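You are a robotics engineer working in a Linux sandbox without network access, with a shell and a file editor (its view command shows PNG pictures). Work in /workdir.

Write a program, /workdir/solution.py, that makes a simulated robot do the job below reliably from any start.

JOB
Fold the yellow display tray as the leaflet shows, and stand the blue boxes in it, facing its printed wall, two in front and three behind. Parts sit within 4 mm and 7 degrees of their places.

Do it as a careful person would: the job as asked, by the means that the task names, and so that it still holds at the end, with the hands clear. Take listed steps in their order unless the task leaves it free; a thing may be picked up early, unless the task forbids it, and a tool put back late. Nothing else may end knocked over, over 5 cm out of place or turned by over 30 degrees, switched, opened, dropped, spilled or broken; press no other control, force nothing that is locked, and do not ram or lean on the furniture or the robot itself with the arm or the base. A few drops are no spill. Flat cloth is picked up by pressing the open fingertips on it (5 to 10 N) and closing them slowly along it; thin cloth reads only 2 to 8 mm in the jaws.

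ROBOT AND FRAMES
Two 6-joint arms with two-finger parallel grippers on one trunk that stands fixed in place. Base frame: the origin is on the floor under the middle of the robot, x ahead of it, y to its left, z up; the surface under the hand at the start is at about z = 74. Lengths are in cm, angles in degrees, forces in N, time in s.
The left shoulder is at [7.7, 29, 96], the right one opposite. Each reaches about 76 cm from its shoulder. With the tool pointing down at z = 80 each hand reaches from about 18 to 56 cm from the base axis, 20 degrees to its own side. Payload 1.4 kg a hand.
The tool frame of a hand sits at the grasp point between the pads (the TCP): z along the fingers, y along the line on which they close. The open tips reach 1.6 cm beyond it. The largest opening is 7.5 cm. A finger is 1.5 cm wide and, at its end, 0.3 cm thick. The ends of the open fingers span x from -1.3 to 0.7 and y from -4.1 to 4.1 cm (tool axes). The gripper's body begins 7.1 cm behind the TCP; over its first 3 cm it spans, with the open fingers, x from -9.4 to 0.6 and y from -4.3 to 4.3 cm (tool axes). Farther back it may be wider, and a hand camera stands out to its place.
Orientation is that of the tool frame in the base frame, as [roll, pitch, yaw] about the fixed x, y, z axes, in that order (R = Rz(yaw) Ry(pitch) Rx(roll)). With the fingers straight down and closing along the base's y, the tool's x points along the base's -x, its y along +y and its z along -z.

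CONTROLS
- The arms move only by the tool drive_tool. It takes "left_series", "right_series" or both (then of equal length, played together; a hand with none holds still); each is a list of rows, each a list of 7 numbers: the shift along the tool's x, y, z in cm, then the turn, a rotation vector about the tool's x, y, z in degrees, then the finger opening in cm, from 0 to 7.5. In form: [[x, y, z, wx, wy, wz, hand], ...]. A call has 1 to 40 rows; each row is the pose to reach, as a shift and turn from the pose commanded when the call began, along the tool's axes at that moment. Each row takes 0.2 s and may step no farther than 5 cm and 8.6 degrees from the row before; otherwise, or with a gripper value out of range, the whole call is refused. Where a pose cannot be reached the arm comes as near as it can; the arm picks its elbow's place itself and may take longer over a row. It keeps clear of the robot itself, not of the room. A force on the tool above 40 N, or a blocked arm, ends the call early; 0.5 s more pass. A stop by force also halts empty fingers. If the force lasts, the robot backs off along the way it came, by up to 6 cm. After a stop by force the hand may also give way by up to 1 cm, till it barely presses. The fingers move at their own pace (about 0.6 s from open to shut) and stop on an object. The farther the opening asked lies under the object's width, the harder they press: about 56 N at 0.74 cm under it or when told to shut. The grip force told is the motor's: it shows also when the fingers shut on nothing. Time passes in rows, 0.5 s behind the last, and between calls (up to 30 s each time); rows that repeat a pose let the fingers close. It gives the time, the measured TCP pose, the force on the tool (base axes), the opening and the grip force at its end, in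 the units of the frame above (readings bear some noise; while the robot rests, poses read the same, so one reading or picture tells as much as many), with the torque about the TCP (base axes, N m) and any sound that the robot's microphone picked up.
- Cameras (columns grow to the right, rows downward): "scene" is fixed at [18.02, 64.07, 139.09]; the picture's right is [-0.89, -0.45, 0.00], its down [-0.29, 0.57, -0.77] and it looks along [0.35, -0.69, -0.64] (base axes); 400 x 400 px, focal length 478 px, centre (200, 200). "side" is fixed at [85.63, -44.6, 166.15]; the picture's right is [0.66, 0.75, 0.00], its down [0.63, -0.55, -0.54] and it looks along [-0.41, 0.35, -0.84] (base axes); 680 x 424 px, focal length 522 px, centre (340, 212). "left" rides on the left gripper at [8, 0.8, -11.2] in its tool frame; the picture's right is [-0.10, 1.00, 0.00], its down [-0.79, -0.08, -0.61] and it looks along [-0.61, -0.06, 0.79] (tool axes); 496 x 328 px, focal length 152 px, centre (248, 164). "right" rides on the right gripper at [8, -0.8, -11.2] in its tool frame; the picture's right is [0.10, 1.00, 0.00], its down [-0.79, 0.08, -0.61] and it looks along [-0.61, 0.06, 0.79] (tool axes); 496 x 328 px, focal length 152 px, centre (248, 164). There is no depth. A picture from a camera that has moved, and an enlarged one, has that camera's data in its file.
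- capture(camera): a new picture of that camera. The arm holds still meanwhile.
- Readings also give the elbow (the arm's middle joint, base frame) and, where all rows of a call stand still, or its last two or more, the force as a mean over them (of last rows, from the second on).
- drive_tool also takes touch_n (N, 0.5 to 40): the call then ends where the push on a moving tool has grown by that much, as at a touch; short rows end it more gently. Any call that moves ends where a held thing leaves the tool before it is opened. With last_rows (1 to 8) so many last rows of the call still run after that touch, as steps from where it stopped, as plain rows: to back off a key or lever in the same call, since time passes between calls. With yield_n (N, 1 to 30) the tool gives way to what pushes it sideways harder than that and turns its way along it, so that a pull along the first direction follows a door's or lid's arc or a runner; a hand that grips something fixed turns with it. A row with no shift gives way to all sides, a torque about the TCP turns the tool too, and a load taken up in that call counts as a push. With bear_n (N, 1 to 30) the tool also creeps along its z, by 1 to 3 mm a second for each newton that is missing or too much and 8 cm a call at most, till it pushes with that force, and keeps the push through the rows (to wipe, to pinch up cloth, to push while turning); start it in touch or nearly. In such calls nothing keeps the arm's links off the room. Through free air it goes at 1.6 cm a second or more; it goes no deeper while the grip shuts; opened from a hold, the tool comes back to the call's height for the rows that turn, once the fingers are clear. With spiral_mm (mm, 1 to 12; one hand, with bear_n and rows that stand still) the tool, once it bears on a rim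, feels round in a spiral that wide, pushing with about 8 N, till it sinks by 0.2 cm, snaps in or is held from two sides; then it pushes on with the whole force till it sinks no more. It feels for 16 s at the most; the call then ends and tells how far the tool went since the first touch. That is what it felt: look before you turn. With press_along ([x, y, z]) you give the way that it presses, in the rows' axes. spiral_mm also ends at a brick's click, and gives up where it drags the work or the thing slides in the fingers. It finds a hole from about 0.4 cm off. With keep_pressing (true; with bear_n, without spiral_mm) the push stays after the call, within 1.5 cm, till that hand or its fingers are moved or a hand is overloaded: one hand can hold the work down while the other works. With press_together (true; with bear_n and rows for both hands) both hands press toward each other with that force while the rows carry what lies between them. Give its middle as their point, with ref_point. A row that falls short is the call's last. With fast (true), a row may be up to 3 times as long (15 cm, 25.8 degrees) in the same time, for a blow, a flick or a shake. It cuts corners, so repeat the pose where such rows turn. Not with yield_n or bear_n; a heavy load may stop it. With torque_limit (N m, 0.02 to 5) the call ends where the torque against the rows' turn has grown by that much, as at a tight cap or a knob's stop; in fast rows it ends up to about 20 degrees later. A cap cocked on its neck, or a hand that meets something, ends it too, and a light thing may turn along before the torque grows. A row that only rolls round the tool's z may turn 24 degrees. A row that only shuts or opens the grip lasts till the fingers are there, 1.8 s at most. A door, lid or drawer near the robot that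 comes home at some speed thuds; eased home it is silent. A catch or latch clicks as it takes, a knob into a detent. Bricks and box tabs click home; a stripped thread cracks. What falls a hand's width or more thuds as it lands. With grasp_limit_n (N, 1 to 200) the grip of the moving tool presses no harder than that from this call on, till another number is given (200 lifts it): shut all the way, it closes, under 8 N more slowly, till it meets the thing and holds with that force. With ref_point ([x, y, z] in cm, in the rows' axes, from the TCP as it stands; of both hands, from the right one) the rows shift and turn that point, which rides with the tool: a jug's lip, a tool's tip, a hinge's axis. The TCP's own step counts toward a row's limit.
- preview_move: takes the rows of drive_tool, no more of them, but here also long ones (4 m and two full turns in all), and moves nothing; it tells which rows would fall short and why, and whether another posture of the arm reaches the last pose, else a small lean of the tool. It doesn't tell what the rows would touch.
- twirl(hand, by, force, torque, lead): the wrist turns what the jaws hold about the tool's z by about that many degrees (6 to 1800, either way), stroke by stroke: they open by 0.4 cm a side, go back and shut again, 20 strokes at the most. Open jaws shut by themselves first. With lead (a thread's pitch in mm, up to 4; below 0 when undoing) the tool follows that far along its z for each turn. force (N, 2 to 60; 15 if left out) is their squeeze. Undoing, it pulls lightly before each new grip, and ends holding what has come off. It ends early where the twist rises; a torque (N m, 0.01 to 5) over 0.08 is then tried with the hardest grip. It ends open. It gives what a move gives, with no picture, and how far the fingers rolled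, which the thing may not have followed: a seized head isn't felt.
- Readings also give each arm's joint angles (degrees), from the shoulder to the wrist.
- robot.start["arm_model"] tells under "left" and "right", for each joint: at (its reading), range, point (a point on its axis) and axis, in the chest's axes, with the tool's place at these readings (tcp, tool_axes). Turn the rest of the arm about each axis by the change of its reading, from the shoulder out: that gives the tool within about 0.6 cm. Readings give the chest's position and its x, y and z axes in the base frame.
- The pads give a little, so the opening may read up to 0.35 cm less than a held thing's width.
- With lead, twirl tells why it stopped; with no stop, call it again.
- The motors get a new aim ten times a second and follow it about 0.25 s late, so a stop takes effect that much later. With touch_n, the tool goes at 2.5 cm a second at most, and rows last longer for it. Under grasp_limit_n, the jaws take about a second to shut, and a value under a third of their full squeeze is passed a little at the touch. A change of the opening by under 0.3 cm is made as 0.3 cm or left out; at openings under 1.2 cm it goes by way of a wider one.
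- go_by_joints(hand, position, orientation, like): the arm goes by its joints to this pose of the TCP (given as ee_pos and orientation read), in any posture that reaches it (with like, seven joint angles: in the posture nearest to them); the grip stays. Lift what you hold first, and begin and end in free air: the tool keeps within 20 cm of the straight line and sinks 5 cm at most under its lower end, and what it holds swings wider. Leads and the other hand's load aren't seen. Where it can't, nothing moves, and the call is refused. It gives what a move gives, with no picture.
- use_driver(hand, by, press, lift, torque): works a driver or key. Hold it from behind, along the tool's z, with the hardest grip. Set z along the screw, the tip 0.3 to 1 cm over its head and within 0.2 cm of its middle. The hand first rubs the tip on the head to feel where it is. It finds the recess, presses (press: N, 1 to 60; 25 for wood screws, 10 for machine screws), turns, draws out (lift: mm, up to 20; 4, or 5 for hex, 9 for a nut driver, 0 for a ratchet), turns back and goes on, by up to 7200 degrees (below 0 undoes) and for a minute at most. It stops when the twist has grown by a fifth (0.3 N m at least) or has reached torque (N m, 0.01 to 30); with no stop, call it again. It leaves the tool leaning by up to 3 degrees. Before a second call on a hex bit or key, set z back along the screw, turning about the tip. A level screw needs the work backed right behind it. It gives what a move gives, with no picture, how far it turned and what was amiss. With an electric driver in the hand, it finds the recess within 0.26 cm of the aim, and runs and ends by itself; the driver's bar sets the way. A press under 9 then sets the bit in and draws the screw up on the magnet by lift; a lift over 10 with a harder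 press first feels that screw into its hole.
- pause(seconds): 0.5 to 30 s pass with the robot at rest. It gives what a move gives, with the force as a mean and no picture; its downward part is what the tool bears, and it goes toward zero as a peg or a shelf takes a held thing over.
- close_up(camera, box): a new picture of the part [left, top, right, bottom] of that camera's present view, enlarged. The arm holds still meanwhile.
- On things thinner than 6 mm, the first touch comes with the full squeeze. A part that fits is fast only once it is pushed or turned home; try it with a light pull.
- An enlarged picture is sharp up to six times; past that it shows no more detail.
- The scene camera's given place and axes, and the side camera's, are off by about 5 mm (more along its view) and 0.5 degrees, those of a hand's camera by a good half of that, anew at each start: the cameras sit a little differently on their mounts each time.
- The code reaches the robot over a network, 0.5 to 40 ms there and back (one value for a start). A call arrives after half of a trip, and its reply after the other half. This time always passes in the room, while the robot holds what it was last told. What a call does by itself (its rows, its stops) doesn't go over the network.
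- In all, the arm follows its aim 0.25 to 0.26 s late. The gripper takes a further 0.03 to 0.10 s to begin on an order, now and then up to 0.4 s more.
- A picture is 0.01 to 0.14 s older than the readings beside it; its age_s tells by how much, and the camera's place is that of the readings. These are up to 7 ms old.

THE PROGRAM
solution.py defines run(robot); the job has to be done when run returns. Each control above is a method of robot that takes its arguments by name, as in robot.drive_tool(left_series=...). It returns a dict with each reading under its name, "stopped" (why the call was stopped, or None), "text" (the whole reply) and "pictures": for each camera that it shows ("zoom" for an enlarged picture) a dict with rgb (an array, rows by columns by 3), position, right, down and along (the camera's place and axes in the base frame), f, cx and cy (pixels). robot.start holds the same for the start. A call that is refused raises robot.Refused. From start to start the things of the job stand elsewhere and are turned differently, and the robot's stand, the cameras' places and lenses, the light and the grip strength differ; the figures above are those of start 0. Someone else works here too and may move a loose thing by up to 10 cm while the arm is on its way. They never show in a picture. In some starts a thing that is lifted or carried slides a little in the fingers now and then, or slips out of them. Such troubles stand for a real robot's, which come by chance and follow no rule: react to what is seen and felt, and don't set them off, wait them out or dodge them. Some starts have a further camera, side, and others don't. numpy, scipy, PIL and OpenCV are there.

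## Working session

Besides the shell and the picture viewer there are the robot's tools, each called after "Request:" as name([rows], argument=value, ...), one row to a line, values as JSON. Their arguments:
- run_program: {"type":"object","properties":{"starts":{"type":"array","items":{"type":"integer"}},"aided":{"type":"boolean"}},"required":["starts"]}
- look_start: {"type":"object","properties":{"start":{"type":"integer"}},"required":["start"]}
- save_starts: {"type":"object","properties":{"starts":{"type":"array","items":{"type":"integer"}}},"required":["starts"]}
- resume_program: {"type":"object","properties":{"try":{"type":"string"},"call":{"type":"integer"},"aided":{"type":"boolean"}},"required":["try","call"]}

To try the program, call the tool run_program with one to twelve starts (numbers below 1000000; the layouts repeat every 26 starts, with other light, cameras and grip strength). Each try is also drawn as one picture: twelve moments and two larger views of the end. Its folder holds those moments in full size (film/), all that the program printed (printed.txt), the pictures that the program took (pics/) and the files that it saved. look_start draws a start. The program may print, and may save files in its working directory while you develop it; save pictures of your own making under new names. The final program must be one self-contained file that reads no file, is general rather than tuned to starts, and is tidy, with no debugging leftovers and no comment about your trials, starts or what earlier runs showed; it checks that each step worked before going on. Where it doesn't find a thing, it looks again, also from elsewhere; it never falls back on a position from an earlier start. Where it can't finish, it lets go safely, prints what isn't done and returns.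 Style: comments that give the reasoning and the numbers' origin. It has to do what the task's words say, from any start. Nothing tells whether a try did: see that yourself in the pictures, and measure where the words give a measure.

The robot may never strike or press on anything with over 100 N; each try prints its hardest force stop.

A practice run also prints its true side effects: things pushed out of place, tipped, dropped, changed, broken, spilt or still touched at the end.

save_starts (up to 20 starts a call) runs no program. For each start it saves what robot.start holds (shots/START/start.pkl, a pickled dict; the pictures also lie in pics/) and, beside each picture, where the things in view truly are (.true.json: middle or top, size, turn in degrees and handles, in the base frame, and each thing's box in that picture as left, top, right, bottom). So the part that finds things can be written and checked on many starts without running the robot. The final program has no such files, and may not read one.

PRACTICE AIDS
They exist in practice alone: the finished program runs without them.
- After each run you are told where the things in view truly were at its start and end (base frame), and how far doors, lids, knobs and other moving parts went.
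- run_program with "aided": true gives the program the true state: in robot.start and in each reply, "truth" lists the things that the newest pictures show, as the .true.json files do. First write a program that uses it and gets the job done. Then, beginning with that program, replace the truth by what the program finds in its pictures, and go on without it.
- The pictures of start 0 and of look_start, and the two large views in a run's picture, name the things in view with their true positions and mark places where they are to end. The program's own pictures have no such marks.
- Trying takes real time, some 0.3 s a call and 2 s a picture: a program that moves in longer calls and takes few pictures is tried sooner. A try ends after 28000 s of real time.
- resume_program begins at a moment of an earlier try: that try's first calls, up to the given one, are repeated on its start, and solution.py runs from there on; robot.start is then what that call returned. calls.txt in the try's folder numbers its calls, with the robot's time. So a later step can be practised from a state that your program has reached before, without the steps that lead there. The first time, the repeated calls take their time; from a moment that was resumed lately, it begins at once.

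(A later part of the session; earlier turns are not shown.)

```bash
cd /workdir && ls && wc -l prog/*.py && cat prog/p4.py
```

```text
bx.py
col.py
dev.py
ed.py
fitcal.py
hooks.py
lay.py
lg.py
ls.py
mk.sh
mock.py
o.py
pics
plan.py
prog
prog_old
rect.py
runs
shots
solution.py
src
start0
stop.py
t.py
t1.py
t10.py
t11.py
t12.py
t13.py
t14.py
t15.py
t16.py
t17.py
t2.py
t3.py
t4.py
t5.py
t6.py
t7.py
t8.py
t9.py
x1.py
x2.py
  401 prog/p1.py
  608 prog/p2.py
  411 prog/p3.py
  399 prog/p4.py
  121 prog/p5.py
 1940 total
# ---------------------------------------------------------------- folding

def finger_at(point, R, side, gap, force=(0, 0, 0), moment=(0, 0, 0), width=None, edge=0.0):
    """The pose that puts one finger's end at a point and loads it there: the finger that lies
    toward side. width is the jaws' true opening where card holds them apart."""
    width = gap if width is None else width
    lever = np.sign(R[:, 1] @ side) * width / 2 * R[:, 1] + edge * R[:, 0]
    return Pose(point - lever, R, gap, np.r_[force, np.cross(lever, force) + moment])


def end_way(*points):
    """Poses of the finger nearer the tray's middle, from (distance beyond the end's crease, height,
    roll, opening, force outward, force upward). 0.2 cm more allow for the finger's thickness."""
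    return [finger_at(np.array([END_X[0] + out + 0.2, 0, up]), facing(90, 5, roll), -X, gap,
                      (push_out, 0, push_up))
            for out, up, roll, gap, push_out, push_up in points]


class Folder:
    """The folding moves, all written for the right hand in the tray's frame and mirrored.

    A crease springs back to about 0.6 * (its largest angle - 15), so whatever has to stand by
    itself is folded to 150 degrees or more first."""

    ACROSS = facing(90, 6)   # jaws along the tray; the slight tilt sets the pads' corners down
    ALONG = facing(180, 6)   # jaws across the tray
    CORNER = 0.45            # from the middle of a finger's end to that corner

    # Ways round an end wall, for end_way. Against the bent flap's edge, which rides up the finger,
    # then up and in along an arc so wide that the finger never drags toward the creases, and back:
    LIFT = [(12.5, 2.5, 35, 0, 0, 0), (12.5, 0.7, 35, 0, 0, 0), (9.3, 0.8, 38, 0, -0.5, 0),
            (7.2, 1.3, 38, 0, -2, 0.5), (6.5, 2.6, 38, 0, -1.5, 1.5), (6.4, 5, 38, 0, -1.5, 1.5),
            (5, 7, 38, 0, -1.5, 1), (2.6, 8.3, 38, 0, -1.5, 0), (-0.5, 8.7, 38, 0, -1.5, 0),
            (3.6, 7.6, 38, 0, 0, 0), (5.2, 6.2, 38, 4.6, 0, 0), (4.3, 5.5, 38, 4.6, 0, 0)]
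    RAISE = [(2.4, 6.7, 38, 4.6, -1, 0), (1.1, 7, 38, 4.6, -1, 0), (0.2, 7.1, 38, 4.6, -1.5, 0)]
    # The uncreased top is stiffer than the inner wall's crease. It gives first to a finger that
    # starts close by and slides away from it:
    BREAK = [(-1, 7.1, 38, 4.6, -2, -1), (-2.3, 6.4, 35, 4.6, -2, -2)]
    # An end that is curled already is raised by the other finger:
    AGAIN = [(5.5, 9, 38, 7, 0, 0), (2, 8, 38, 7, -1, 0), (-1, 7.2, 38, 6.6, -2, 0),
             (-3.6, 6.9, 38, 5.8, -3, 0)]
    # One finger rolls the inner wall down while the other backs the outer wall:
    ROLL = [(-2.8, 5.6, 30, 4.6, -1.5, -2), (-3.2, 4.2, 18, 4.4, -1, -3), (-3.2, 2.2, 0, 3.7, 0, -2)]
    # The jaws shut low down and rise meanwhile, which keeps the tabs from jamming on the floor:
    SQUEEZE = ([(-2.4, 1.4, 0, 2.8, 0, -1)] * 2 + [(-1.9, 1.6, 2, 2.2, 0, 0)] * 2
               + [(-1.4, 1.9, 4, 1.6, 0, 0.5)] * 2 + [(-0.85, 2.3, 2, 0.9, 0, 1)] * 2
               + [(-0.55, 2.5, 0, 0.3, 0, 0)] * 4)

    def __init__(self, bench, porter):
        self.bench, self.porter, self.body, self.arms = bench, porter, bench.body, bench.arms
        self.jammed = False  # whether a long wall was last found too low to be gathered
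        self.wrung = {sy: 0 for sy in SIDES}

    @property
    def tray(self):
        return self.bench.tray

    def move(self, sx, poses, **how):
        self.body.move({self.arms[sx]: [self.tray.pose(sx, pose) for pose in poses]}, **how)

    def travel(self, sx, pose):
        """Go up from wherever the hand is, across above everything, and down to a pose."""
        arm, goal = self.arms[sx], self.tray.pose(sx, pose)
        if arm.aim.p[2] < TABLE_Z + 6.5:
            self.bench.rise(arm)
        self.body.travel({arm: goal.raised(max(0, OVER_BOXES - goal.p[2]))})
        if goal.p[2] < OVER_BOXES:
            self.body.move({arm: [goal]}, step=2.0)

    def reaches(self, sx, pose, room=5.0):
        return self.arms[sx].reaches(self.tray.pose(sx, pose), room=room)

    def lag(self, sx):
        """Where the fingertips are, from where they were sent, in the mirrored tray's frame."""
        arm = self.arms[sx]
        return (arm.now.p - arm.aim.p) @ self.tray.R * [sx, 1, 1]

    def finger(self, sx, side, edge=0.0):
        """Where the end of the finger that lies toward side is, in the mirrored tray's frame."""
        hand = self.arms[sx].now
        return max((self.tray.local(hand.p + hand.R @ [edge, s * hand.gap / 2, 0]) * [sx, 1, 1]
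                    for s in SIDES), key=lambda end: end @ side)

    def look(self, sx, *change):
        """Look at the tray, and at whether a box has been put in the way. A panel's angle shows
        only from beyond its edge, so the camera goes out over both corners of one end."""
        arm, bench, views = self.arms[sx], self.bench, []
        if arm.aim.p[2] < TABLE_Z + 6.5:
            bench.rise(arm)
        corners = [Pose(np.array([17.0, -1.5, 14.2]), facing(130, 22)),
                   Pose(np.array([15.2, 14.3, 14.3]), facing(175, 22, -15))]
        frame = self.tray if self.at_home(2) else Tray(HOME)
        for pose in sorted((frame.pose(sx, corner) for corner in corners),
                           key=lambda pose: -np.trace(pose.R.T @ arm.aim.R)):
            self.body.travel({arm: pose})
            views.append(self.body.look(arm))
        bench.see_tray(views, *change)
        if find_boxes(views, self.elbow_room(), self.tray, bench.boxes, 1):
            bench.count_boxes()

    def elbow_room(self):
        return footprint([self.tray.point(part) for part in ELBOW_ROOM])

    def at_home(self, slack=1.0):
        return (np.abs(self.tray.state[:3] - HOME) < slack * np.array([1.2, 2.0, 3.0])).all()

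    def make_room(self):
        """See that the tray is at home, with no box in the hands' way."""
        for attempt in range(6):
            if self.at_home(1 if 0 < attempt < 3 else 2):
                self.porter.clear(self.elbow_room())
                return
            self.slide_home()
        raise Trouble("the tray would not slide")

    def slide_home(self):
        """Both hands press on the card and draw it along: the pads grip it better than it grips
        the table. To turn it they have to be far apart, on the end walls where those lie flat."""
        start = self.tray.state
        stages = [Tray(np.r_[start[:3] + t * (HOME - start[:3]), start[3:]])
                  for t in np.linspace(0, 1, 9)]
        swept = footprint([part for stage in stages for part in stage.parts()])
        self.porter.clear(distance_map(swept) < 1.5)
        near = -4.0 if start[Tray.WALLS[-1]] < 5 else -1.0
        paths = {}
        for sx, arm in self.arms.items():
            spot = np.array([14.0 if start[Tray.ENDS[sx][0]] < 10 else 7.0, near, 0.3])
            ways = ([stage.pose(sx, Pose(spot, facing(90, tilt, 10)))
                     for stage, tilt in zip(stages, np.linspace(first, 5, 9))]
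                    for first in (5, 15, 25, 35, 45))
            way = next((way for way in ways if arm.reaches(way[0].raised(11), *way)), None)
            if not way:
                raise Trouble("the tray is out of reach")
            run = way[-1].p - way[0].p
            drag = np.r_[3 * run / max(np.linalg.norm(run), 0.7) - 8 * Z, 0, 0, 0]
            paths[arm] = ([way[0].raised(11), way[0].raised(1.5), way[0],
                           way[0]._replace(load=drag * [0, 0, 1, 0, 0, 0])]
                          + [pose._replace(load=drag) for pose in way[1:]] + [way[-1]] * 2)
        low = [arm for arm in paths if arm.aim.p[2] < OVER_BOXES - 1]
        if low:
            self.bench.rise(*low)
        self.body.travel({arm: path[0] for arm, path in paths.items()})
        self.body.move({arm: path[1:2] for arm, path in paths.items()}, step=2.0)
        self.body.move({arm: path[2:] for arm, path in paths.items()}, step=0.7)
        self.bench.rise(*paths)
        self.look(1)

    def hold(self, sx, x, y, lean=15):
        """Pin the card to the table with shut fingers, unless they do so already."""
        arm = self.arms[sx]
        pose = Pose(np.array([x, y, 0.3]), facing(90, 5, lean))
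        if arm.aim.load[2] < -10 and np.linalg.norm(arm.aim.p - self.tray.pose(sx, pose).p) < 1:
            return
        self.travel(sx, pose.raised(1.5))
        self.move(sx, [pose, pose._replace(load=np.r_[-20 * Z, 0, 0, 0])], step=0.7)

    def pinch_up(self, sx, crease, out, R, length, angle, roll, stiffness):
        """Lift a panel that lies too low to get a finger under. One finger pins the card just
        inside the crease, the other is drawn against the panel's edge, and the hand rolls about
        the first. stiffness (N cm a radian) is the moment that the roll is given."""
        arm, axis = self.arms[sx], np.cross(out, Z)
        pin, span = crease - 0.9 * out, length * cos(angle) + 0.9
        gap = min(7.4, span + 0.8)
        heel = 4.0 if angle < 4 else 0.0  # N on the outer finger, lest it ride over the edge

        def at(point, turn, gap, force=(0, 0, 0), moment=0.0, width=None):
            return finger_at(point, rot(axis, turn) @ R, -out, gap, force, moment * axis, width,
                             self.CORNER)

        def pinned():
            return self.finger(sx, -out, self.CORNER) * [1, 1, 0] + CARD * Z

        down = -(20 + heel) * Z
        self.travel(sx, at(pin + 1.5 * Z, -2, gap))
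        self.move(sx, [at(pin, -2, gap), at(pin, -2, gap, down, -heel * gap)], step=0.8)
        self.move(sx, [at(pin, -2, 0.0, down, -heel * span, span)] * 6, grip=12)
        width = arm.width
        if width < span - 1.0:  # the finger missed the edge
            roll = 0
        else:
            while not self.reaches(sx, at(pin, roll, 0.0, width=width), 6) and roll > 10:
                roll -= 1
            self.move(sx, [at(pin, r, 0.0, (-3 * out - 20 * Z) * np.interp(angle + r, [30, 60], [1, 0.7]),
                              stiffness * np.radians(min(r + 2, 0.4 * (angle + r) + 7)), width)
                           for r in np.linspace(0, roll, 8)], turn=4.0)
        # Opening while rolling back, still pinning, lets the panel go without shoving the tray.
        width, pin = arm.width, pinned()
        gaps = np.linspace(width, min(7.4, max(width + 2.5, span - 0.5)), 6)
        self.move(sx, [at(pin, r, g, -8 * Z) for r, g in zip(np.linspace(roll, roll / 2, 6), gaps)][1:],
                  turn=7.0)
        pin = pinned()
        self.move(sx, [at(pin, roll / 2, gaps[-1]), at(pin + Z, roll / 2, gaps[-1]),
                       at(pin + 7 * Z, 0, gaps[-1])], step=2.0)

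    def flap_height(self, sx):
        """How high the underside of an end flap's free edge is."""
        return self.tray.end_parts(sx)[2][4:, 2].min()

    def bend_flap(self, sx):
        """Crease an end flap while the blank is flat, so that a finger can get under it later."""
        inner = Tray.ENDS[sx][2]
        angle = max(0, self.tray.state[inner])
        self.pinch_up(sx, np.array([16.9, 0, CARD]), X, self.ACROSS, 5.6, angle, 52 - 0.9 * angle, 35)
        self.look(sx, [inner], 22)

    def raise_wall(self, sy):
        """Take a long wall one stage further, with the right hand while the left one holds."""
        wall = Tray.WALLS[sy]
        angle = max(0, self.tray.state[wall])
        # The fingers are wedges that widen away from the robot: the back wall must pass them.
        self.hold(-1, 8.3, -2.5 if sy > 0 else 1)
        if angle < 26 or self.jammed and angle < 45:
            self.jammed = False
            self.pinch_up(1, np.array([7, sy * WALL_Y, CARD]), sy * Y, self.ALONG, WALL, angle,
                          28 if angle < 6 else 52, 55)
            self.look(1, [wall], angle + 13)
        elif angle < 62 - 3 * self.wrung[sy]:  # a fingertip on a lower wall would slew the tray
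            self.wring_wall(sy, angle)
            self.look(1, [wall], angle if self.jammed else 65)
        else:
            self.press_wall_over(sy, angle)
            ears = [Tray.EARS[sx, sy] for sx in SIDES]  # the end flaps push them out
            self.look(1, [wall] + ears, (88, -30, -30))

    def wring_wall(self, sy, angle):
        """Gather a half-raised wall upright between the jaws and roll it on, up to 140 degrees."""
        arm, out, crease = self.arms[1], sy * Y, np.array([7, sy * WALL_Y, CARD / 2])
        axis = np.cross(out, Z)
        gap, rise = min(7.4, WALL * cos(angle) + 2), 0.4 * WALL * (1 - sin(angle))

        def at(inside, up, roll, gap, push=0.0):
            return finger_at(crease - inside * out + (up + CARD / 2) * Z, rot(axis, roll) @ self.ALONG,
                             -out, gap, -push * Z, edge=self.CORNER)

        def astride(roll, height, share=1.0, gap=0.6):
            moment = share * 55 * np.radians(0.4 * (roll + 88) + 7) * axis
            return finger_at(crease + height * rot(axis, roll) @ Z, rot(axis, roll) @ self.ALONG,
                             -out, gap, moment=moment, width=0, edge=self.CORNER)

        # The wall's edge sticks to the pad and lifts the hand, which must not hold it down.
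        self.travel(1, at(0.9, 2, 0, gap))
        self.move(1, [at(0.9, 0, 0, gap), at(0.9, 0, 0, gap, 12)]
                  + [at(0.5, *stage) for stage in zip(
                      np.linspace(0, rise, 8), (4, 8, 10, 10, 10, 8, 6, 4),
                      np.linspace(gap - 1.5, 0.6, 8), (12, 10, 8, 6, 4, 2, 0, 0))]
                  + [at(0.5, rise, 4, 0.6)] * 2)
        self.jammed = arm.width > 1.5
        if self.jammed:
            self.move(1, [at(0.9, rise, 0, gap)] * 4 + [at(0.9, 7, 0, gap)])
            return
        self.wrung[sy] += 1
        height = np.clip(self.tray.local(arm.now.p)[2] - 0.5, 1.3, 2.5)
        roll = next((r for r in range(55, 20, -1) if self.reaches(1, astride(r, height))), 20)
        self.move(1, [astride(r, height) for r in np.linspace(4, roll, 9)], turn=6.0)
        self.move(1, [astride(roll + t * (-8 - roll), height, 1 - t) for t in np.linspace(0, 1, 9)]
                  + [astride(-8, height, 0, 2.5)] * 2 + [astride(-8, 7, 0, 2.5)], step=2.0, turn=8.0)

    def press_wall_over(self, sy, angle):
        """Push a standing wall on to 150 degrees with a fingertip, so that it comes back upright.
        From 137 degrees on its ears bear on the end flaps, which takes some 20 N more."""
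        out, crease, radius = sy * Y, np.array([6, sy * WALL_Y, CARD / 2]), 4.4
        last, lead = 150 if angle < 78 else 153, np.zeros(3)

        def at(turn, moment=0.0, shift=np.zeros(3)):
            along, push = out * cos(turn) + Z * sin(turn), Z * cos(turn) - out * sin(turn)
            force = moment / radius * (push - 0.3 * along)  # the downward part holds the tray
            return finger_at(crease + radius * along - CARD / 2 * push + shift, self.ALONG, out, 3.2,
                             force, edge=self.CORNER)

        self.travel(1, at(angle - 17, 0, 3 * Z))
        self.move(1, [at(angle - 17)])
        for turn in (95, 110, 122, 134, 142, 146, last):
            moment = 55 * np.radians(min(turn - angle, 0.4 * turn + 7))
            self.move(1, [at(turn, moment * np.interp(turn, [134, 148], [0.6, 1.6]), lead)])
            lead = lead - 0.7 * out * (out @ (self.lag(1) + lead))  # keeps the tip on its arc
        self.move(1, [at(turn, 0.67 * max(0, turn - 83)) for turn in np.linspace(last, 75, 8)[1:]]
                  + [at(75, 0, 4 * Z)], step=1.5)

    def turn_ear(self, sx, sy):
        """Take an ear by its end from above and swing it to 162 degrees."""
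        arm, ear = self.arms[sx], Tray.EARS[sx, sy]
        radius, height = (5.2, 2.4) if sy < 0 else (5.4, 2.7)
        crease = np.array([EAR_X, sy * WALL_Y, CARD / 2 + height])

        def at(turn, gap=0.0, bent=0.0, hand_turn=None):
            hand_turn = turn if hand_turn is None else hand_turn
            load = np.r_[0, 0, -1.0 * (gap == 0 and turn > 40), 0, 0, -sy * 8 * np.radians(bent)]
            return Pose(crease + radius * rot(Z, -sy * turn) @ X,
                        facing(90 + sy * (90 - hand_turn)), gap, load)

        # The swinging gripper overhangs the tray's middle, so the other hand holds far out.
        self.hold(-sx, 14.0 if self.tray.state[Tray.ENDS[-sx][0]] < 15 else 7.8, -0.6)
        angle = self.tray.state[ear]
        # One finger goes down behind the ear and sweeps it to where the wrist can turn.
        behind = crease + 4.8 * rot(Z, -sy * max(angle - 32, -58)) @ X
        for first in np.arange(max(0, angle), 88, 2):
            wide = finger_at(behind, at(first).R, sy * Y, 6.5)
            if self.reaches(sx, wide, 3):
                break
        self.travel(sx, wide.raised(4))
        self.move(sx, [wide, at(max(angle, first - 10), 3, hand_turn=first)] + [at(first)] * 9, grip=15)
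        # Once it is over the card, an ear hardly shows. If it is lost, the next try starts farther in.
        expected = 84
        for stage in (np.linspace(max(first, 15), 90, 6), (105, 120, 140, 162)):
            self.move(sx, [at(turn, bent=0.4 * turn + 9) for turn in stage])
            if not 0.1 < arm.width < 0.8:
                expected = min(first + 35, 65)
                break
        self.move(sx, [at(turn, bent=max(0, turn - 80)) for turn in np.linspace(stage[-1], 85, 7)]
                  + [at(83, 2.5)] * 3 + [at(83, 2.5).raised(6)])
        self.look(sx, [ear], expected)

    def break_top(self, sx):
        """Raise an end and crease its top. That works from 6.3 to 7.6 cm over the lowest crease,
        so the finger is steered to the middle of that span as it comes in."""
        crease, radius, lead = np.array([END_X[0], 0, CARD / 2]), 6.95, 0.0
        self.travel(sx, *end_way(self.LIFT[0]))
        self.move(sx, end_way(*self.LIFT))
        for pose in end_way(*self.RAISE):
            aim = pose.p + lead * (pose.p - crease) / radius
            self.move(sx, [pose._replace(p=aim)])
            lead -= 0.7 * (np.linalg.norm((self.finger(sx, -X) - crease)[::2]) - radius)
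        self.move(sx, [pose.raised(lead) for pose in end_way(*self.BREAK)])

    def roll_in(self, sx):
        """Roll an inner wall over the ears and squeeze it against the outer one."""
        arm = self.arms[sx]
        self.move(sx, end_way(*self.ROLL))
        self.move(sx, end_way(*self.SQUEEZE))
        caught = 0.6 < arm.width < 1.3  # three layers of card and the play between them
        if caught:
            self.lever_home(sx)
        self.body.move({arm: [arm.now._replace(gap=arm.aim.gap)] * 2})  # unload before letting go
        height = self.tray.local(arm.now.p)[2]
        self.move(sx, end_way(*[(-2, height, 0, 3.5, 0, 0)] * 2, (-2, 12, 0, 3.5, 0, 0)))
        self.look(sx, Tray.ENDS[sx], (90, 75, 105) if caught else (50, 50, 55))

    def lever_home(self, sx):
        """Pinch the doubled wall just under its top and roll the hand inward. The outer finger
        rocks on the wall's edge, so the inner one drives the inner wall down into its slots."""
        depth, thick, grip = 1.2, 0.9, 28

        def at(roll, gap=0.0, push=0.0, up=0.0):
            tip = np.array([END_X[0] - 0.8, 0, WALL - depth - thick * sin(roll) + up])
            return finger_at(tip, facing(90, 5, -roll), -X, gap, -push * Z, -grip * depth * bool(roll) * Y,
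                             gap or thick + depth * sin(roll))

        self.move(sx, [at(0, 1.6, up=-1.6)] * 2 + [at(0, 1.6)] * 2)
        self.body.settle(self.arms[sx], 0.2)
        self.move(sx, [at(0)] * 5, grip=grip)
        for roll in (5, 10, 15, 20, 25):
            self.move(sx, [at(roll, push=min(18, 5 + roll))], turn=3.0)
            if self.clicks() >= 2:
                break

    def close_end(self, sx):
        """Raise an end wall, roll its inner wall over the ears and press the tabs home."""
        end, ears = Tray.ENDS[sx], [Tray.EARS[sx, sy] for sy in SIDES]
        for sy in SIDES:
            if self.tray.state[Tray.EARS[sx, sy]] < 70 and self.tray.state[end[0]] < 15:
                self.turn_ear(sx, sy)
        self.hold(-sx, 6.2, -0.6, 22)
        if self.tray.state[end[0]] < 80:
            if self.tray.state[end[1:]].sum() < 55:
                self.break_top(sx)
            else:
                self.travel(sx, *end_way(self.AGAIN[0]))
                self.move(sx, end_way(*self.AGAIN))
            self.roll_in(sx)
        if self.tray.state[end[0]] < 15:  # ears that stand out over it wedge an end wall down
            self.tray.state[ears] = np.minimum(self.tray.state[ears], 65)
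        elif self.tray.state[end[0]] >= 80:
            if self.clicks() >= 2 or self.press_home(sx):
                held = end + ears + list(Tray.WALLS.values()) * int(self.tray.locked.any())
                self.tray.state[held], self.tray.locked[held] = 89.2, True  # the walls lean a little
            self.look(sx)

    def press_home(self, sx):
        """Press on an end wall's top, a little harder each time, till its tabs click. The fingers'
        ends lie across the wall, which is the way that they slip off least."""
        arm = self.arms[sx]
        top = Pose(np.array([END_X[0] - 0.35, 0, 5.5]), facing(180), 1.5)
        self.travel(sx, top.raised(4))
        self.move(sx, [top.raised(0.8)])
        lead = np.zeros(3)
        for push in (4, 9, 14, 18, 22):
            lead = (lead - 0.7 * (self.lag(sx) + lead)) * [1, 1, 0]
            self.move(sx, [top._replace(p=top.p + lead, load=np.r_[-push * Z, 0, 0, 0])], step=0.4)
            if self.lag(sx)[2] < -0.8 or push >= 18 and self.clicks() >= 2:
                break
        self.bench.rise(arm)
        return self.clicks() >= 2

    def clicks(self):
        """The tabs that have clicked since the last end was locked; an end has two."""
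        locked = sum(self.tray.locked[Tray.ENDS[sx][0]] for sx in SIDES)
        return self.body.heard.count("click") - 2 * locked
```

```bash
cd /workdir && cat prog/p5.py && cat mk.sh && cat hooks.py && cat lg.py
```

```text
# ---------------------------------------------------------------- the job

class Job:
    def __init__(self, robot):
        self.refused = robot.Refused
        self.bench = Bench(robot)
        self.porter = Porter(self.bench)
        self.folder = Folder(self.bench, self.porter)

    def let_go(self):
        """Set down what the hands hold, unload and open them, and take them clear. The working
        hand goes before the one that pins the tray, and one that is hemmed in gets another turn."""
        bench = self.bench
        arms = sorted(bench.arms.values(), key=lambda arm: arm.now.p[2], reverse=True)
        for arm in arms * 2:
            with contextlib.suppress(Trouble, self.refused):
                while arm.holds_box and arm.aim.p[2] > max(TABLE_Z + 1, arm.now.p[2] - 0.7):
                    bench.body.move({arm: [arm.aim.raised(-0.8)]}, step=0.5)
                if arm.aim.p[2] < OVER_BOXES - 0.5 or arm.width > arm.aim.gap + 1:
                    gap = min(7.5, arm.width + 1.2) if arm.width > 0.1 else 0.0
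                    bench.body.move({arm: [arm.now._replace(gap=arm.aim.gap)]
                                     + [arm.now._replace(gap=gap)] * 3})
                    bench.rise(arm)
        with contextlib.suppress(Trouble, self.refused):
            bench.park(*arms)

    def look_anew(self):
        self.bench.count_boxes()
        for sx in SIDES:
            if not self.bench.tray.locked[Tray.ENDS[sx][0]]:
                self.folder.look(sx)
        if self.bench.tray.closed:
            self.porter.inspect(self.bench.arms[1])

    def until(self, what, done, step, tries):
        """Repeat a step till it is done. After any trouble, let go and look at everything anew."""
        why, unsure = "it did not hold", False
        for left in range(tries, -1, -1):
            try:
                if unsure:
                    self.look_anew()
                    unsure = False
                if done():
                    return
                if left:
                    step()
            except (Trouble, self.refused) as trouble:
                why, unsure = str(trouble), True
                print(f"{what}: {why}; looking again")
                self.let_go()
        raise Trouble(f"{what} and all after it: {why}")

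    def fold(self):
        folder, tray = self.folder, self.bench.tray

        def with_room(step, *sides):
            return lambda: (folder.make_room(), step(*sides))

        for sx in SIDES:
            self.until("creasing an end flap", lambda: folder.flap_height(sx) > 1.45,
                       with_room(folder.bend_flap, sx), 8)
        for sy in SIDES:
            self.until("raising a long wall", lambda: tray.state[Tray.WALLS[sy]] > 85,
                       with_room(folder.raise_wall, sy), 12)
        for sx, sy in itertools.product((-1, 1), repeat=2):
            self.until("folding an ear in", lambda: tray.state[Tray.EARS[sx, sy]] > 70,
                       with_room(folder.turn_ear, sx, sy), 5)
        for sx in SIDES:
            self.until("locking an end wall", lambda: tray.locked[Tray.ENDS[sx][0]],
                       with_room(folder.close_end, sx), 5)

    def misfit(self, box, index):
        """How far a box is from a place, as a share of the 4 mm and 7 degrees allowed."""
        place = self.bench.place(index)
        return max(np.linalg.norm((box.middle - place.middle)[:2]) / 0.4,
                   abs(wrap(box.yaw - place.yaw, 360 if box.read > 0.7 else 180)) / 7,
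                   0 if box.standing else np.inf)

    def next_place(self):
        """The first place in the leaflet's order that no box fills well. The rest of what is
        allowed is a margin for the measurement. It shrinks as a box is set down again and again,
        and once a box has passed, so that noise does not call it back."""
        for index in range(len(PLACES)):
            box = min(self.bench.boxes, key=lambda box: self.misfit(box, index))
            if self.misfit(box, index) > {1: 0.5, 2: 0.6, 3: 0.7}.get(box.placings, 0.75):
                return index
            box.placings = 0
        return None

    def fill_next(self):
        bench, porter, index = self.bench, self.porter, self.next_place()
        if not bench.packed:
            porter.inspect(bench.arms[1])
        place = bench.place(index)
        loose = [box for box in bench.boxes
                 if all(self.misfit(box, i) > 3 for i in range(len(PLACES)) if i != index)]
        box = min(loose, key=lambda box: (box not in bench.packed,
                                          np.linalg.norm(box.middle - place.middle)))

        def goals():  # a box too far out to read its name is brought nearer first
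            return [bench.place(index)] if box.read or box.looks != 1 else []

        if not porter.carry(box, goals):
            porter.set_aside(box, footprint([]))

    def run(self):
        self.bench.survey()
        self.fold()
        self.until("standing the boxes in the tray", lambda: self.next_place() is None,
                   self.fill_next, 25)
        self.bench.park(*self.bench.arms.values())


def run(robot):
    job = Job(robot)
    try:
        job.run()
        print("Done: the tray is locked and the five boxes stand in their places.")
    except (Trouble, robot.Refused) as trouble:
        print(f"Not done: {trouble}")
        job.let_go()
#!/bin/bash
# mk.sh final | mk.sh dev ['python lines']
cd /workdir
python3 - "$@" <<'PY'
import sys
parts=[open(f'prog/p{i}.py').read().strip('\n') for i in range(1,6)]
s='\n\n\n'.join(parts)+'\n'
if sys.argv[1]=='dev': s+=open('hooks.py').read()+'\n'.join(sys.argv[2:])+'\n'
compile(s,'solution.py','exec'); open('solution.py','w').write(s)
PY


# ================= DEV HOOKS =================
import pickle, time, traceback, glob
np.set_printoptions(precision=2, suppress=True, linewidth=200)
class Spy:
    def __init__(s, robot, n0):
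        s.r=robot; s.start=robot.start; s.Refused=robot.Refused; s.n=n0; s.t=0; s.truth=robot.start.get('truth'); s.last=robot.start
    def __getattr__(s, name):
        f=getattr(s.r,name)
        def g(**k):
            rep=f(**k); s.n+=1; s.t=rep.get('time',s.t); s.truth=rep.get('truth'); s.last=rep
            if rep.get('stopped') and 'left the tool' not in rep['stopped']: LOG('   STOP',rep['stopped'][:160])
            elif 'out of reach' in rep['text']: LOG('   TEXT',[l for l in rep['text'].split('\n') if 'out of reach' in l][0][:200])
            if rep.get('heard'): LOG('   heard',rep['heard'])
            if name=='drive_tool': TRACE.append((s.n,s.t,rep.get('stopped'),{a:rep[a] for a in rep if a.startswith(('left_','right_'))},s.truth))
            return rep
        return g
OUT=None; SPY=None; VIEWS=[]; STATES={}; TRACE=[]; DEPTH=[0]; FOLLOWS=[]
def LOG(*a):
    print(f'{SPY.n:4d} {SPY.t:5.0f}', *a, file=OUT, flush=True)
def true_tray(T):
    st=np.full(15,np.nan)
    for t in T or []:
        n=t['name']
        if n=='yellow display tray': st[:2]=t['centre'][:2]; st[2]=t['yaw']
        elif n.startswith('yellow display tray') and 'now' in t:
            w=n.split()[3:]
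            if w[0] in('front','back'): st[Tray.WALLS[1 if w[0]=='back' else -1]]=t['now']
            else:
                sx=1 if w[0]=='right' else -1
                if w[2]=='ear': st[Tray.EARS[sx,1 if w[1]=='back' else -1]]=t['now']
                else: st[Tray.ENDS[sx][{'outer':0,'wall':1,'inner':2}[w[1]]]]=t['now']
    return st
def fmt(st):
    f=lambda v:' '.join('-' if np.isnan(x) else f'{x:.0f}' for x in v)
    return f'({st[0]:.1f} {st[1]:.1f} {st[2]:.1f}) W {f(st[3:5])} E {f(st[5:9])} R {f(st[9:12])} L {f(st[12:])}'
def true_boxes(T):
    st=true_tray(T)
    if np.isnan(st[0]): return []
    tr=fine_tray(T) if np.nanmax(np.abs(st[3:]-90))<3 else Tray(st[:3])
    return [(tr.local(np.array(t['centre'])),wrap(t['yaw']-tr.yaw),t.get('tilt',0)) for t in T if t['name']=='cistern block box']
def fine_tray(T):
    """locked tray's true pose from all its parts"""
    A=[];B=[]
    for x in T:
        n=x['name']
        if not n.startswith('yellow'): continue
        w=n[20:]; sx=1 if 'right' in w else -1; sy=1 if 'back' in w else -1
        A.append((0,0) if not w else (11*sx,3.84*sy) if 'ear' in w else (11.04*sx,0) if 'top' in w else (10.65*sx,0) if 'inner' in w else (11.35*sx,0) if 'outer' in w else (0,6.95*sy)); B.append(x['centre'][:2])
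    a,b=np.array(A)@[1,1j],np.array(B)@[1,1j]; r=((b-b.mean())*np.conj(a-a.mean())).sum(); r/=abs(r); c=b.mean()-r*a.mean()
    return Tray([c.real,c.imag,np.degrees(np.angle(r))])
def snapshot(job):
    b=job.bench
    return dict(arms={k:{n:(tuple(v) if isinstance(v,Pose) else v) for n,v in vars(a).items() if n in('errors','sense','sent','aim','aim_q','q')} for k,a in b.arms.items()},
      heard=b.body.heard,tray=b.tray.state.copy(),locked=b.tray.locked.copy(),open=b.open,boxes=[dict(vars(x)) for x in b.boxes],
      start={k:(list(v) if k=='pictures' else v) for k,v in SPY.start.items()})
def restore(job,S):
    b=job.bench
    for k,a in b.arms.items():
        for n,v in S['arms'][k].items(): setattr(a,n,Pose(*v) if n in('sent','aim') else v)
    b.body.heard=S['heard']; b.tray=Tray(S['tray']); b.tray.locked=S['locked']; b.open=S['open']; b.boxes=[]
    for d in S['boxes']:
        x=Box(d['middle'],d['R']); vars(x).update(d); b.boxes.append(x)
def bfmt(b): return f'[{b.middle[0]:.1f} {b.middle[1]:.1f} {b.middle[2]-74:.1f} y{b.yaw:.0f}{"" if b.standing else " LYING"}{f" r{b.read:.1f}" if b.read else ""}]'
def hook(cls,name,before=None,after=None):
    f=getattr(cls,name) if isinstance(cls,type) else cls[name]
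    def g(*a,**k):
        if before: before(*a,**k)
        r=f(*a,**k)
        if after: after(r,*a,**k)
        return r
    if isinstance(cls,type): setattr(cls,name,staticmethod(g) if isinstance(cls.__dict__[name],staticmethod) else g)
    else: cls[name]=g
GONE=[0]; COUNT={}; MAXCARRY=24
def letgo(*a):
    LOG('LET GO'); GONE[0]+=1
    if GONE[0]>MAXGO: raise RuntimeError('dev: too many troubles')
_run=run
def run(robot):
    global OUT,SPY,print,RESUME
    if isinstance(RESUME,list):
        RESUME=min(RESUME,key=lambda c:abs(float([l for l in open(glob.glob(f'/workdir/runs/{c[0]}*')[0]+'/calls.txt') if l.split()[0]==str(c[1])][0].split()[1])-robot.start['time']))
    OUT=open('out.txt','w'); S=None
    if RESUME:
        S=pickle.load(open(glob.glob(f'/workdir/runs/{RESUME[0]}*')[0]+'/states.pkl','rb'))[RESUME[1]]
    SPY=Spy(robot,RESUME[1] if RESUME else 0); J=[]
    if S:
        SPY.start={**S['start'],**{k:v for k,v in robot.start.items() if k not in('arm_model','pictures')}}
    def made(r,job,*a):
        J.append(job)
        if S:
            restore(job,S); Bench.survey=lambda self:None
    hook(Job,'__init__',after=made)
    def mark(name):
        def f(self,*a,**k):
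            COUNT[name]=COUNT.get(name,0)+1
            if COUNT[name]>{'slide_home':6,'carry':MAXCARRY}.get(name,99): raise RuntimeError('dev: too many '+name)
            STATES.setdefault(SPY.n,snapshot(J[0])); LOG(name,*[bfmt(x) if isinstance(x,Box) else x for x in a if isinstance(x,(int,Box))])
        return f
    for n in 'slide_home bend_flap raise_wall turn_ear close_end press_home'.split(): hook(Folder,n,mark(n))
    hook(Folder,'make_room',lambda *a:STATES.setdefault(SPY.n,snapshot(J[0])))
    hook(Job,'fill_next',lambda *a:STATES.setdefault(SPY.n,snapshot(J[0])))
    hook(Porter,'carry',mark('carry')); hook(Job,'let_go',letgo)
    def viewed(r,v,*a):
        v.id=len(VIEWS); VIEWS.append(dict(n=SPY.n,rgb=cv2.imencode('.png',v.rgb.astype(np.uint8))[1],kind=cv2.imencode('.png',v.kind)[1],truth=SPY.truth,v=v))
    hook(View,'__init__',after=viewed)
    def follow0(t,views,worked=(),expected=()): FOLLOWS.append(dict(n=SPY.n,state=t.state.copy(),locked=t.locked.copy(),views=[v.id for v in views],worked=list(worked),expected=list(np.broadcast_to(expected,len(worked)))))
    def follow1(r,t,views,options=(),expected=()):
        tt=true_tray(SPY.truth); d=t.state-tt; FOLLOWS[-1]['after']=t.state.copy()
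        bad=np.nanmax(np.r_[0,np.abs(d[3:])])>7.5
        if not r or options or bad or VERBOSE: LOG(f'   v{views[-1].id}','see ' if r else 'FAIL',fmt(t.state), '' if np.isnan(d[0]) else f'| d {d[:3].round(1)}')
        if SPY.truth and (bad or not r): LOG('       true',fmt(tt))
    hook(Tray,'follow',follow0,follow1)
    hook(globals(),'calibrate',after=lambda r,*a:LOG('calibrate',r))
    hook(Bench,'count_boxes',after=lambda r,b,*a:LOG('boxes',*[bfmt(x) for x in b.boxes]))
    def measured(r,p,box,view):
        tr=p.bench.tray; loc=tr.local(box.middle); TB=true_boxes(SPY.truth); s=''
        if TB:
            t=min(TB,key=lambda t:np.linalg.norm(t[0][:2]-loc[:2])); s=f'true {t[0][:2]} {t[1]:.1f}'+(f' tilt {t[2]}' if t[2]>2 else '')
        if not r or VERBOSE or box in p.bench.packed: LOG(f'   v{view.id} measure',r,f'{loc[:2]} {wrap(box.yaw-tr.yaw):.1f}',f'r{box.read:.1f}',s)
    hook(Porter,'measure',after=measured)
    def held(r,g,v):
        tr=J[0].bench.tray; b=r.holding(v.hand); loc=tr.local(b.middle); TB=true_boxes(SPY.truth); s=''; e=0
        if TB:
            t=min(TB,key=lambda t:np.linalg.norm(t[0]-loc)); s=f'err {loc-t[0]} true tilt {t[2]}'; e=t[2]
        if VERBOSE or e>3 or np.abs(r.p-g.p).max()>.31: LOG(f'   v{v.id} held',g.arm.name,f'w{g.width} t{np.degrees(np.arccos(-g.R[2,2])):.0f}',r.p-g.p,s)
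    hook(Porter,'as_held',after=held)
    def settled(r,b,arm,within,lever=np.zeros(3)):
        n=SPY.n-S0[0]; off=arm.now.p-arm.aim.p+(arm.now.R-arm.aim.R)@lever
        if VERBOSE or np.abs(off).max()>2*within: LOG('   settle',within,n,S0[1],'->',off)
    S0=[0,0]
    def settling(b,arm,within,*a): S0[:]=SPY.n,arm.now.p-arm.aim.p
    hook(Body,'settle',settling,settled)
    TRACK=[]
    def sent(r,b,arms,rows,grip):
        for a in arms:
            if not a.aim.load.any(): TRACK.append((SPY.n,a.sx,a.aim_q.copy(),a.chain.inverse(a.sent.p,a.sent.R)[0],a.sense.copy(),a.q+a.PLAY*a.sense,a.aim.p[2],a.width))
    hook(Body,'send',after=sent); STATES['track']=TRACK
    for h in EXTRA: h(J)
    import builtins
    def print(*a,**k):
        builtins.print(*a,**k)
        if 'file' not in k: LOG('PRINT',*a)
    t0=time.process_time()
    try: _run(SPY)
    except Exception: LOG(*[l for l in traceback.format_exc().split('\n')[-14:] if '~' not in l and '^' not in l])
    LOG('END cpu',round(time.process_time()-t0))
    for d in VIEWS:
        v=d.pop('v'); d.update(f=v.f,centre=v.centre,origin=v.origin,axes=v.axes,arm=v.arm and v.arm.sx,hand=v.arm and tuple(v.hand))
    STATES[-1]=snapshot(J[0])
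    pickle.dump(STATES,open('states.pkl','wb')); pickle.dump((VIEWS,FOLLOWS,TRACE),open('views.pkl','wb'))
RESUME=None; MAXGO=4; VERBOSE=False; EXTRA=[]
"""compact log: lg.py RUN f (fold part) | b (box part)"""
import sys,glob,re
for d in sorted(glob.glob(f'runs/{sys.argv[1]}*')):
    L=open(d+'/out.txt').read().split('\n'); last=max([i for i,l in enumerate(L) if 'press_home' in l or 'close_end' in l] or [len(L)])
    print('==',d[5:])
    if sys.argv[2]=='f':
        out=[]; cur=None
        for l in L[:last+3]:
            w=l.split()
            if len(w)<3: continue
            if w[2] in('slide_home','bend_flap','raise_wall','turn_ear','close_end','press_home','carry'):
                cur=w[2:]; out.append({'slide_home':'S','bend_flap':'F','raise_wall':'W','turn_ear':'E','close_end':'C','press_home':'P','carry':'b'}[w[2]]+(f'@{w[0]}' if len(sys.argv)>3 else ''))
            elif w[3:4]==['see'] and cur:
                g=lambda k,i:w[w.index(k)+1+i]
                if cur[0]=='raise_wall': out[-1]+=':'+g('W',cur[1]=='1')
                elif cur[0]=='bend_flap': out[-1]+=':'+g('R' if cur[1]=='1' else 'L',2)
                elif cur[0]=='turn_ear': out[-1]+=':'+g('E',2*(cur[1]!='1')+(cur[2]=='1'))
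                elif cur[0]=='close_end': out[-1]+=':'+g('R' if cur[1]=='1' else 'L',0)
            elif w[2]=='true': out[-1]+='?'
            elif w[2] in('STOP','TEXT') or 'FAIL' in l or w[2]=='PRINT' and 'stopped' not in l: out.append(f'[{w[0]} '+' '.join(w[2:])[:70]+']')
        print(*out,'| at',L[last].split()[:2] if last<len(L) else '')
    else:
        for l in L[last+3:]:
            l=re.sub(r' W 89 89 E.*L 89 89 89','',l); l=re.sub(r'\s+',' ',l).replace('[ ','[').replace('measure True ','m ').replace('standing the boxes in the tray: ','')
            w=l.split()
            if len(w)>2 and 'LET GO' not in l: print(w[0],*w[2:])
```

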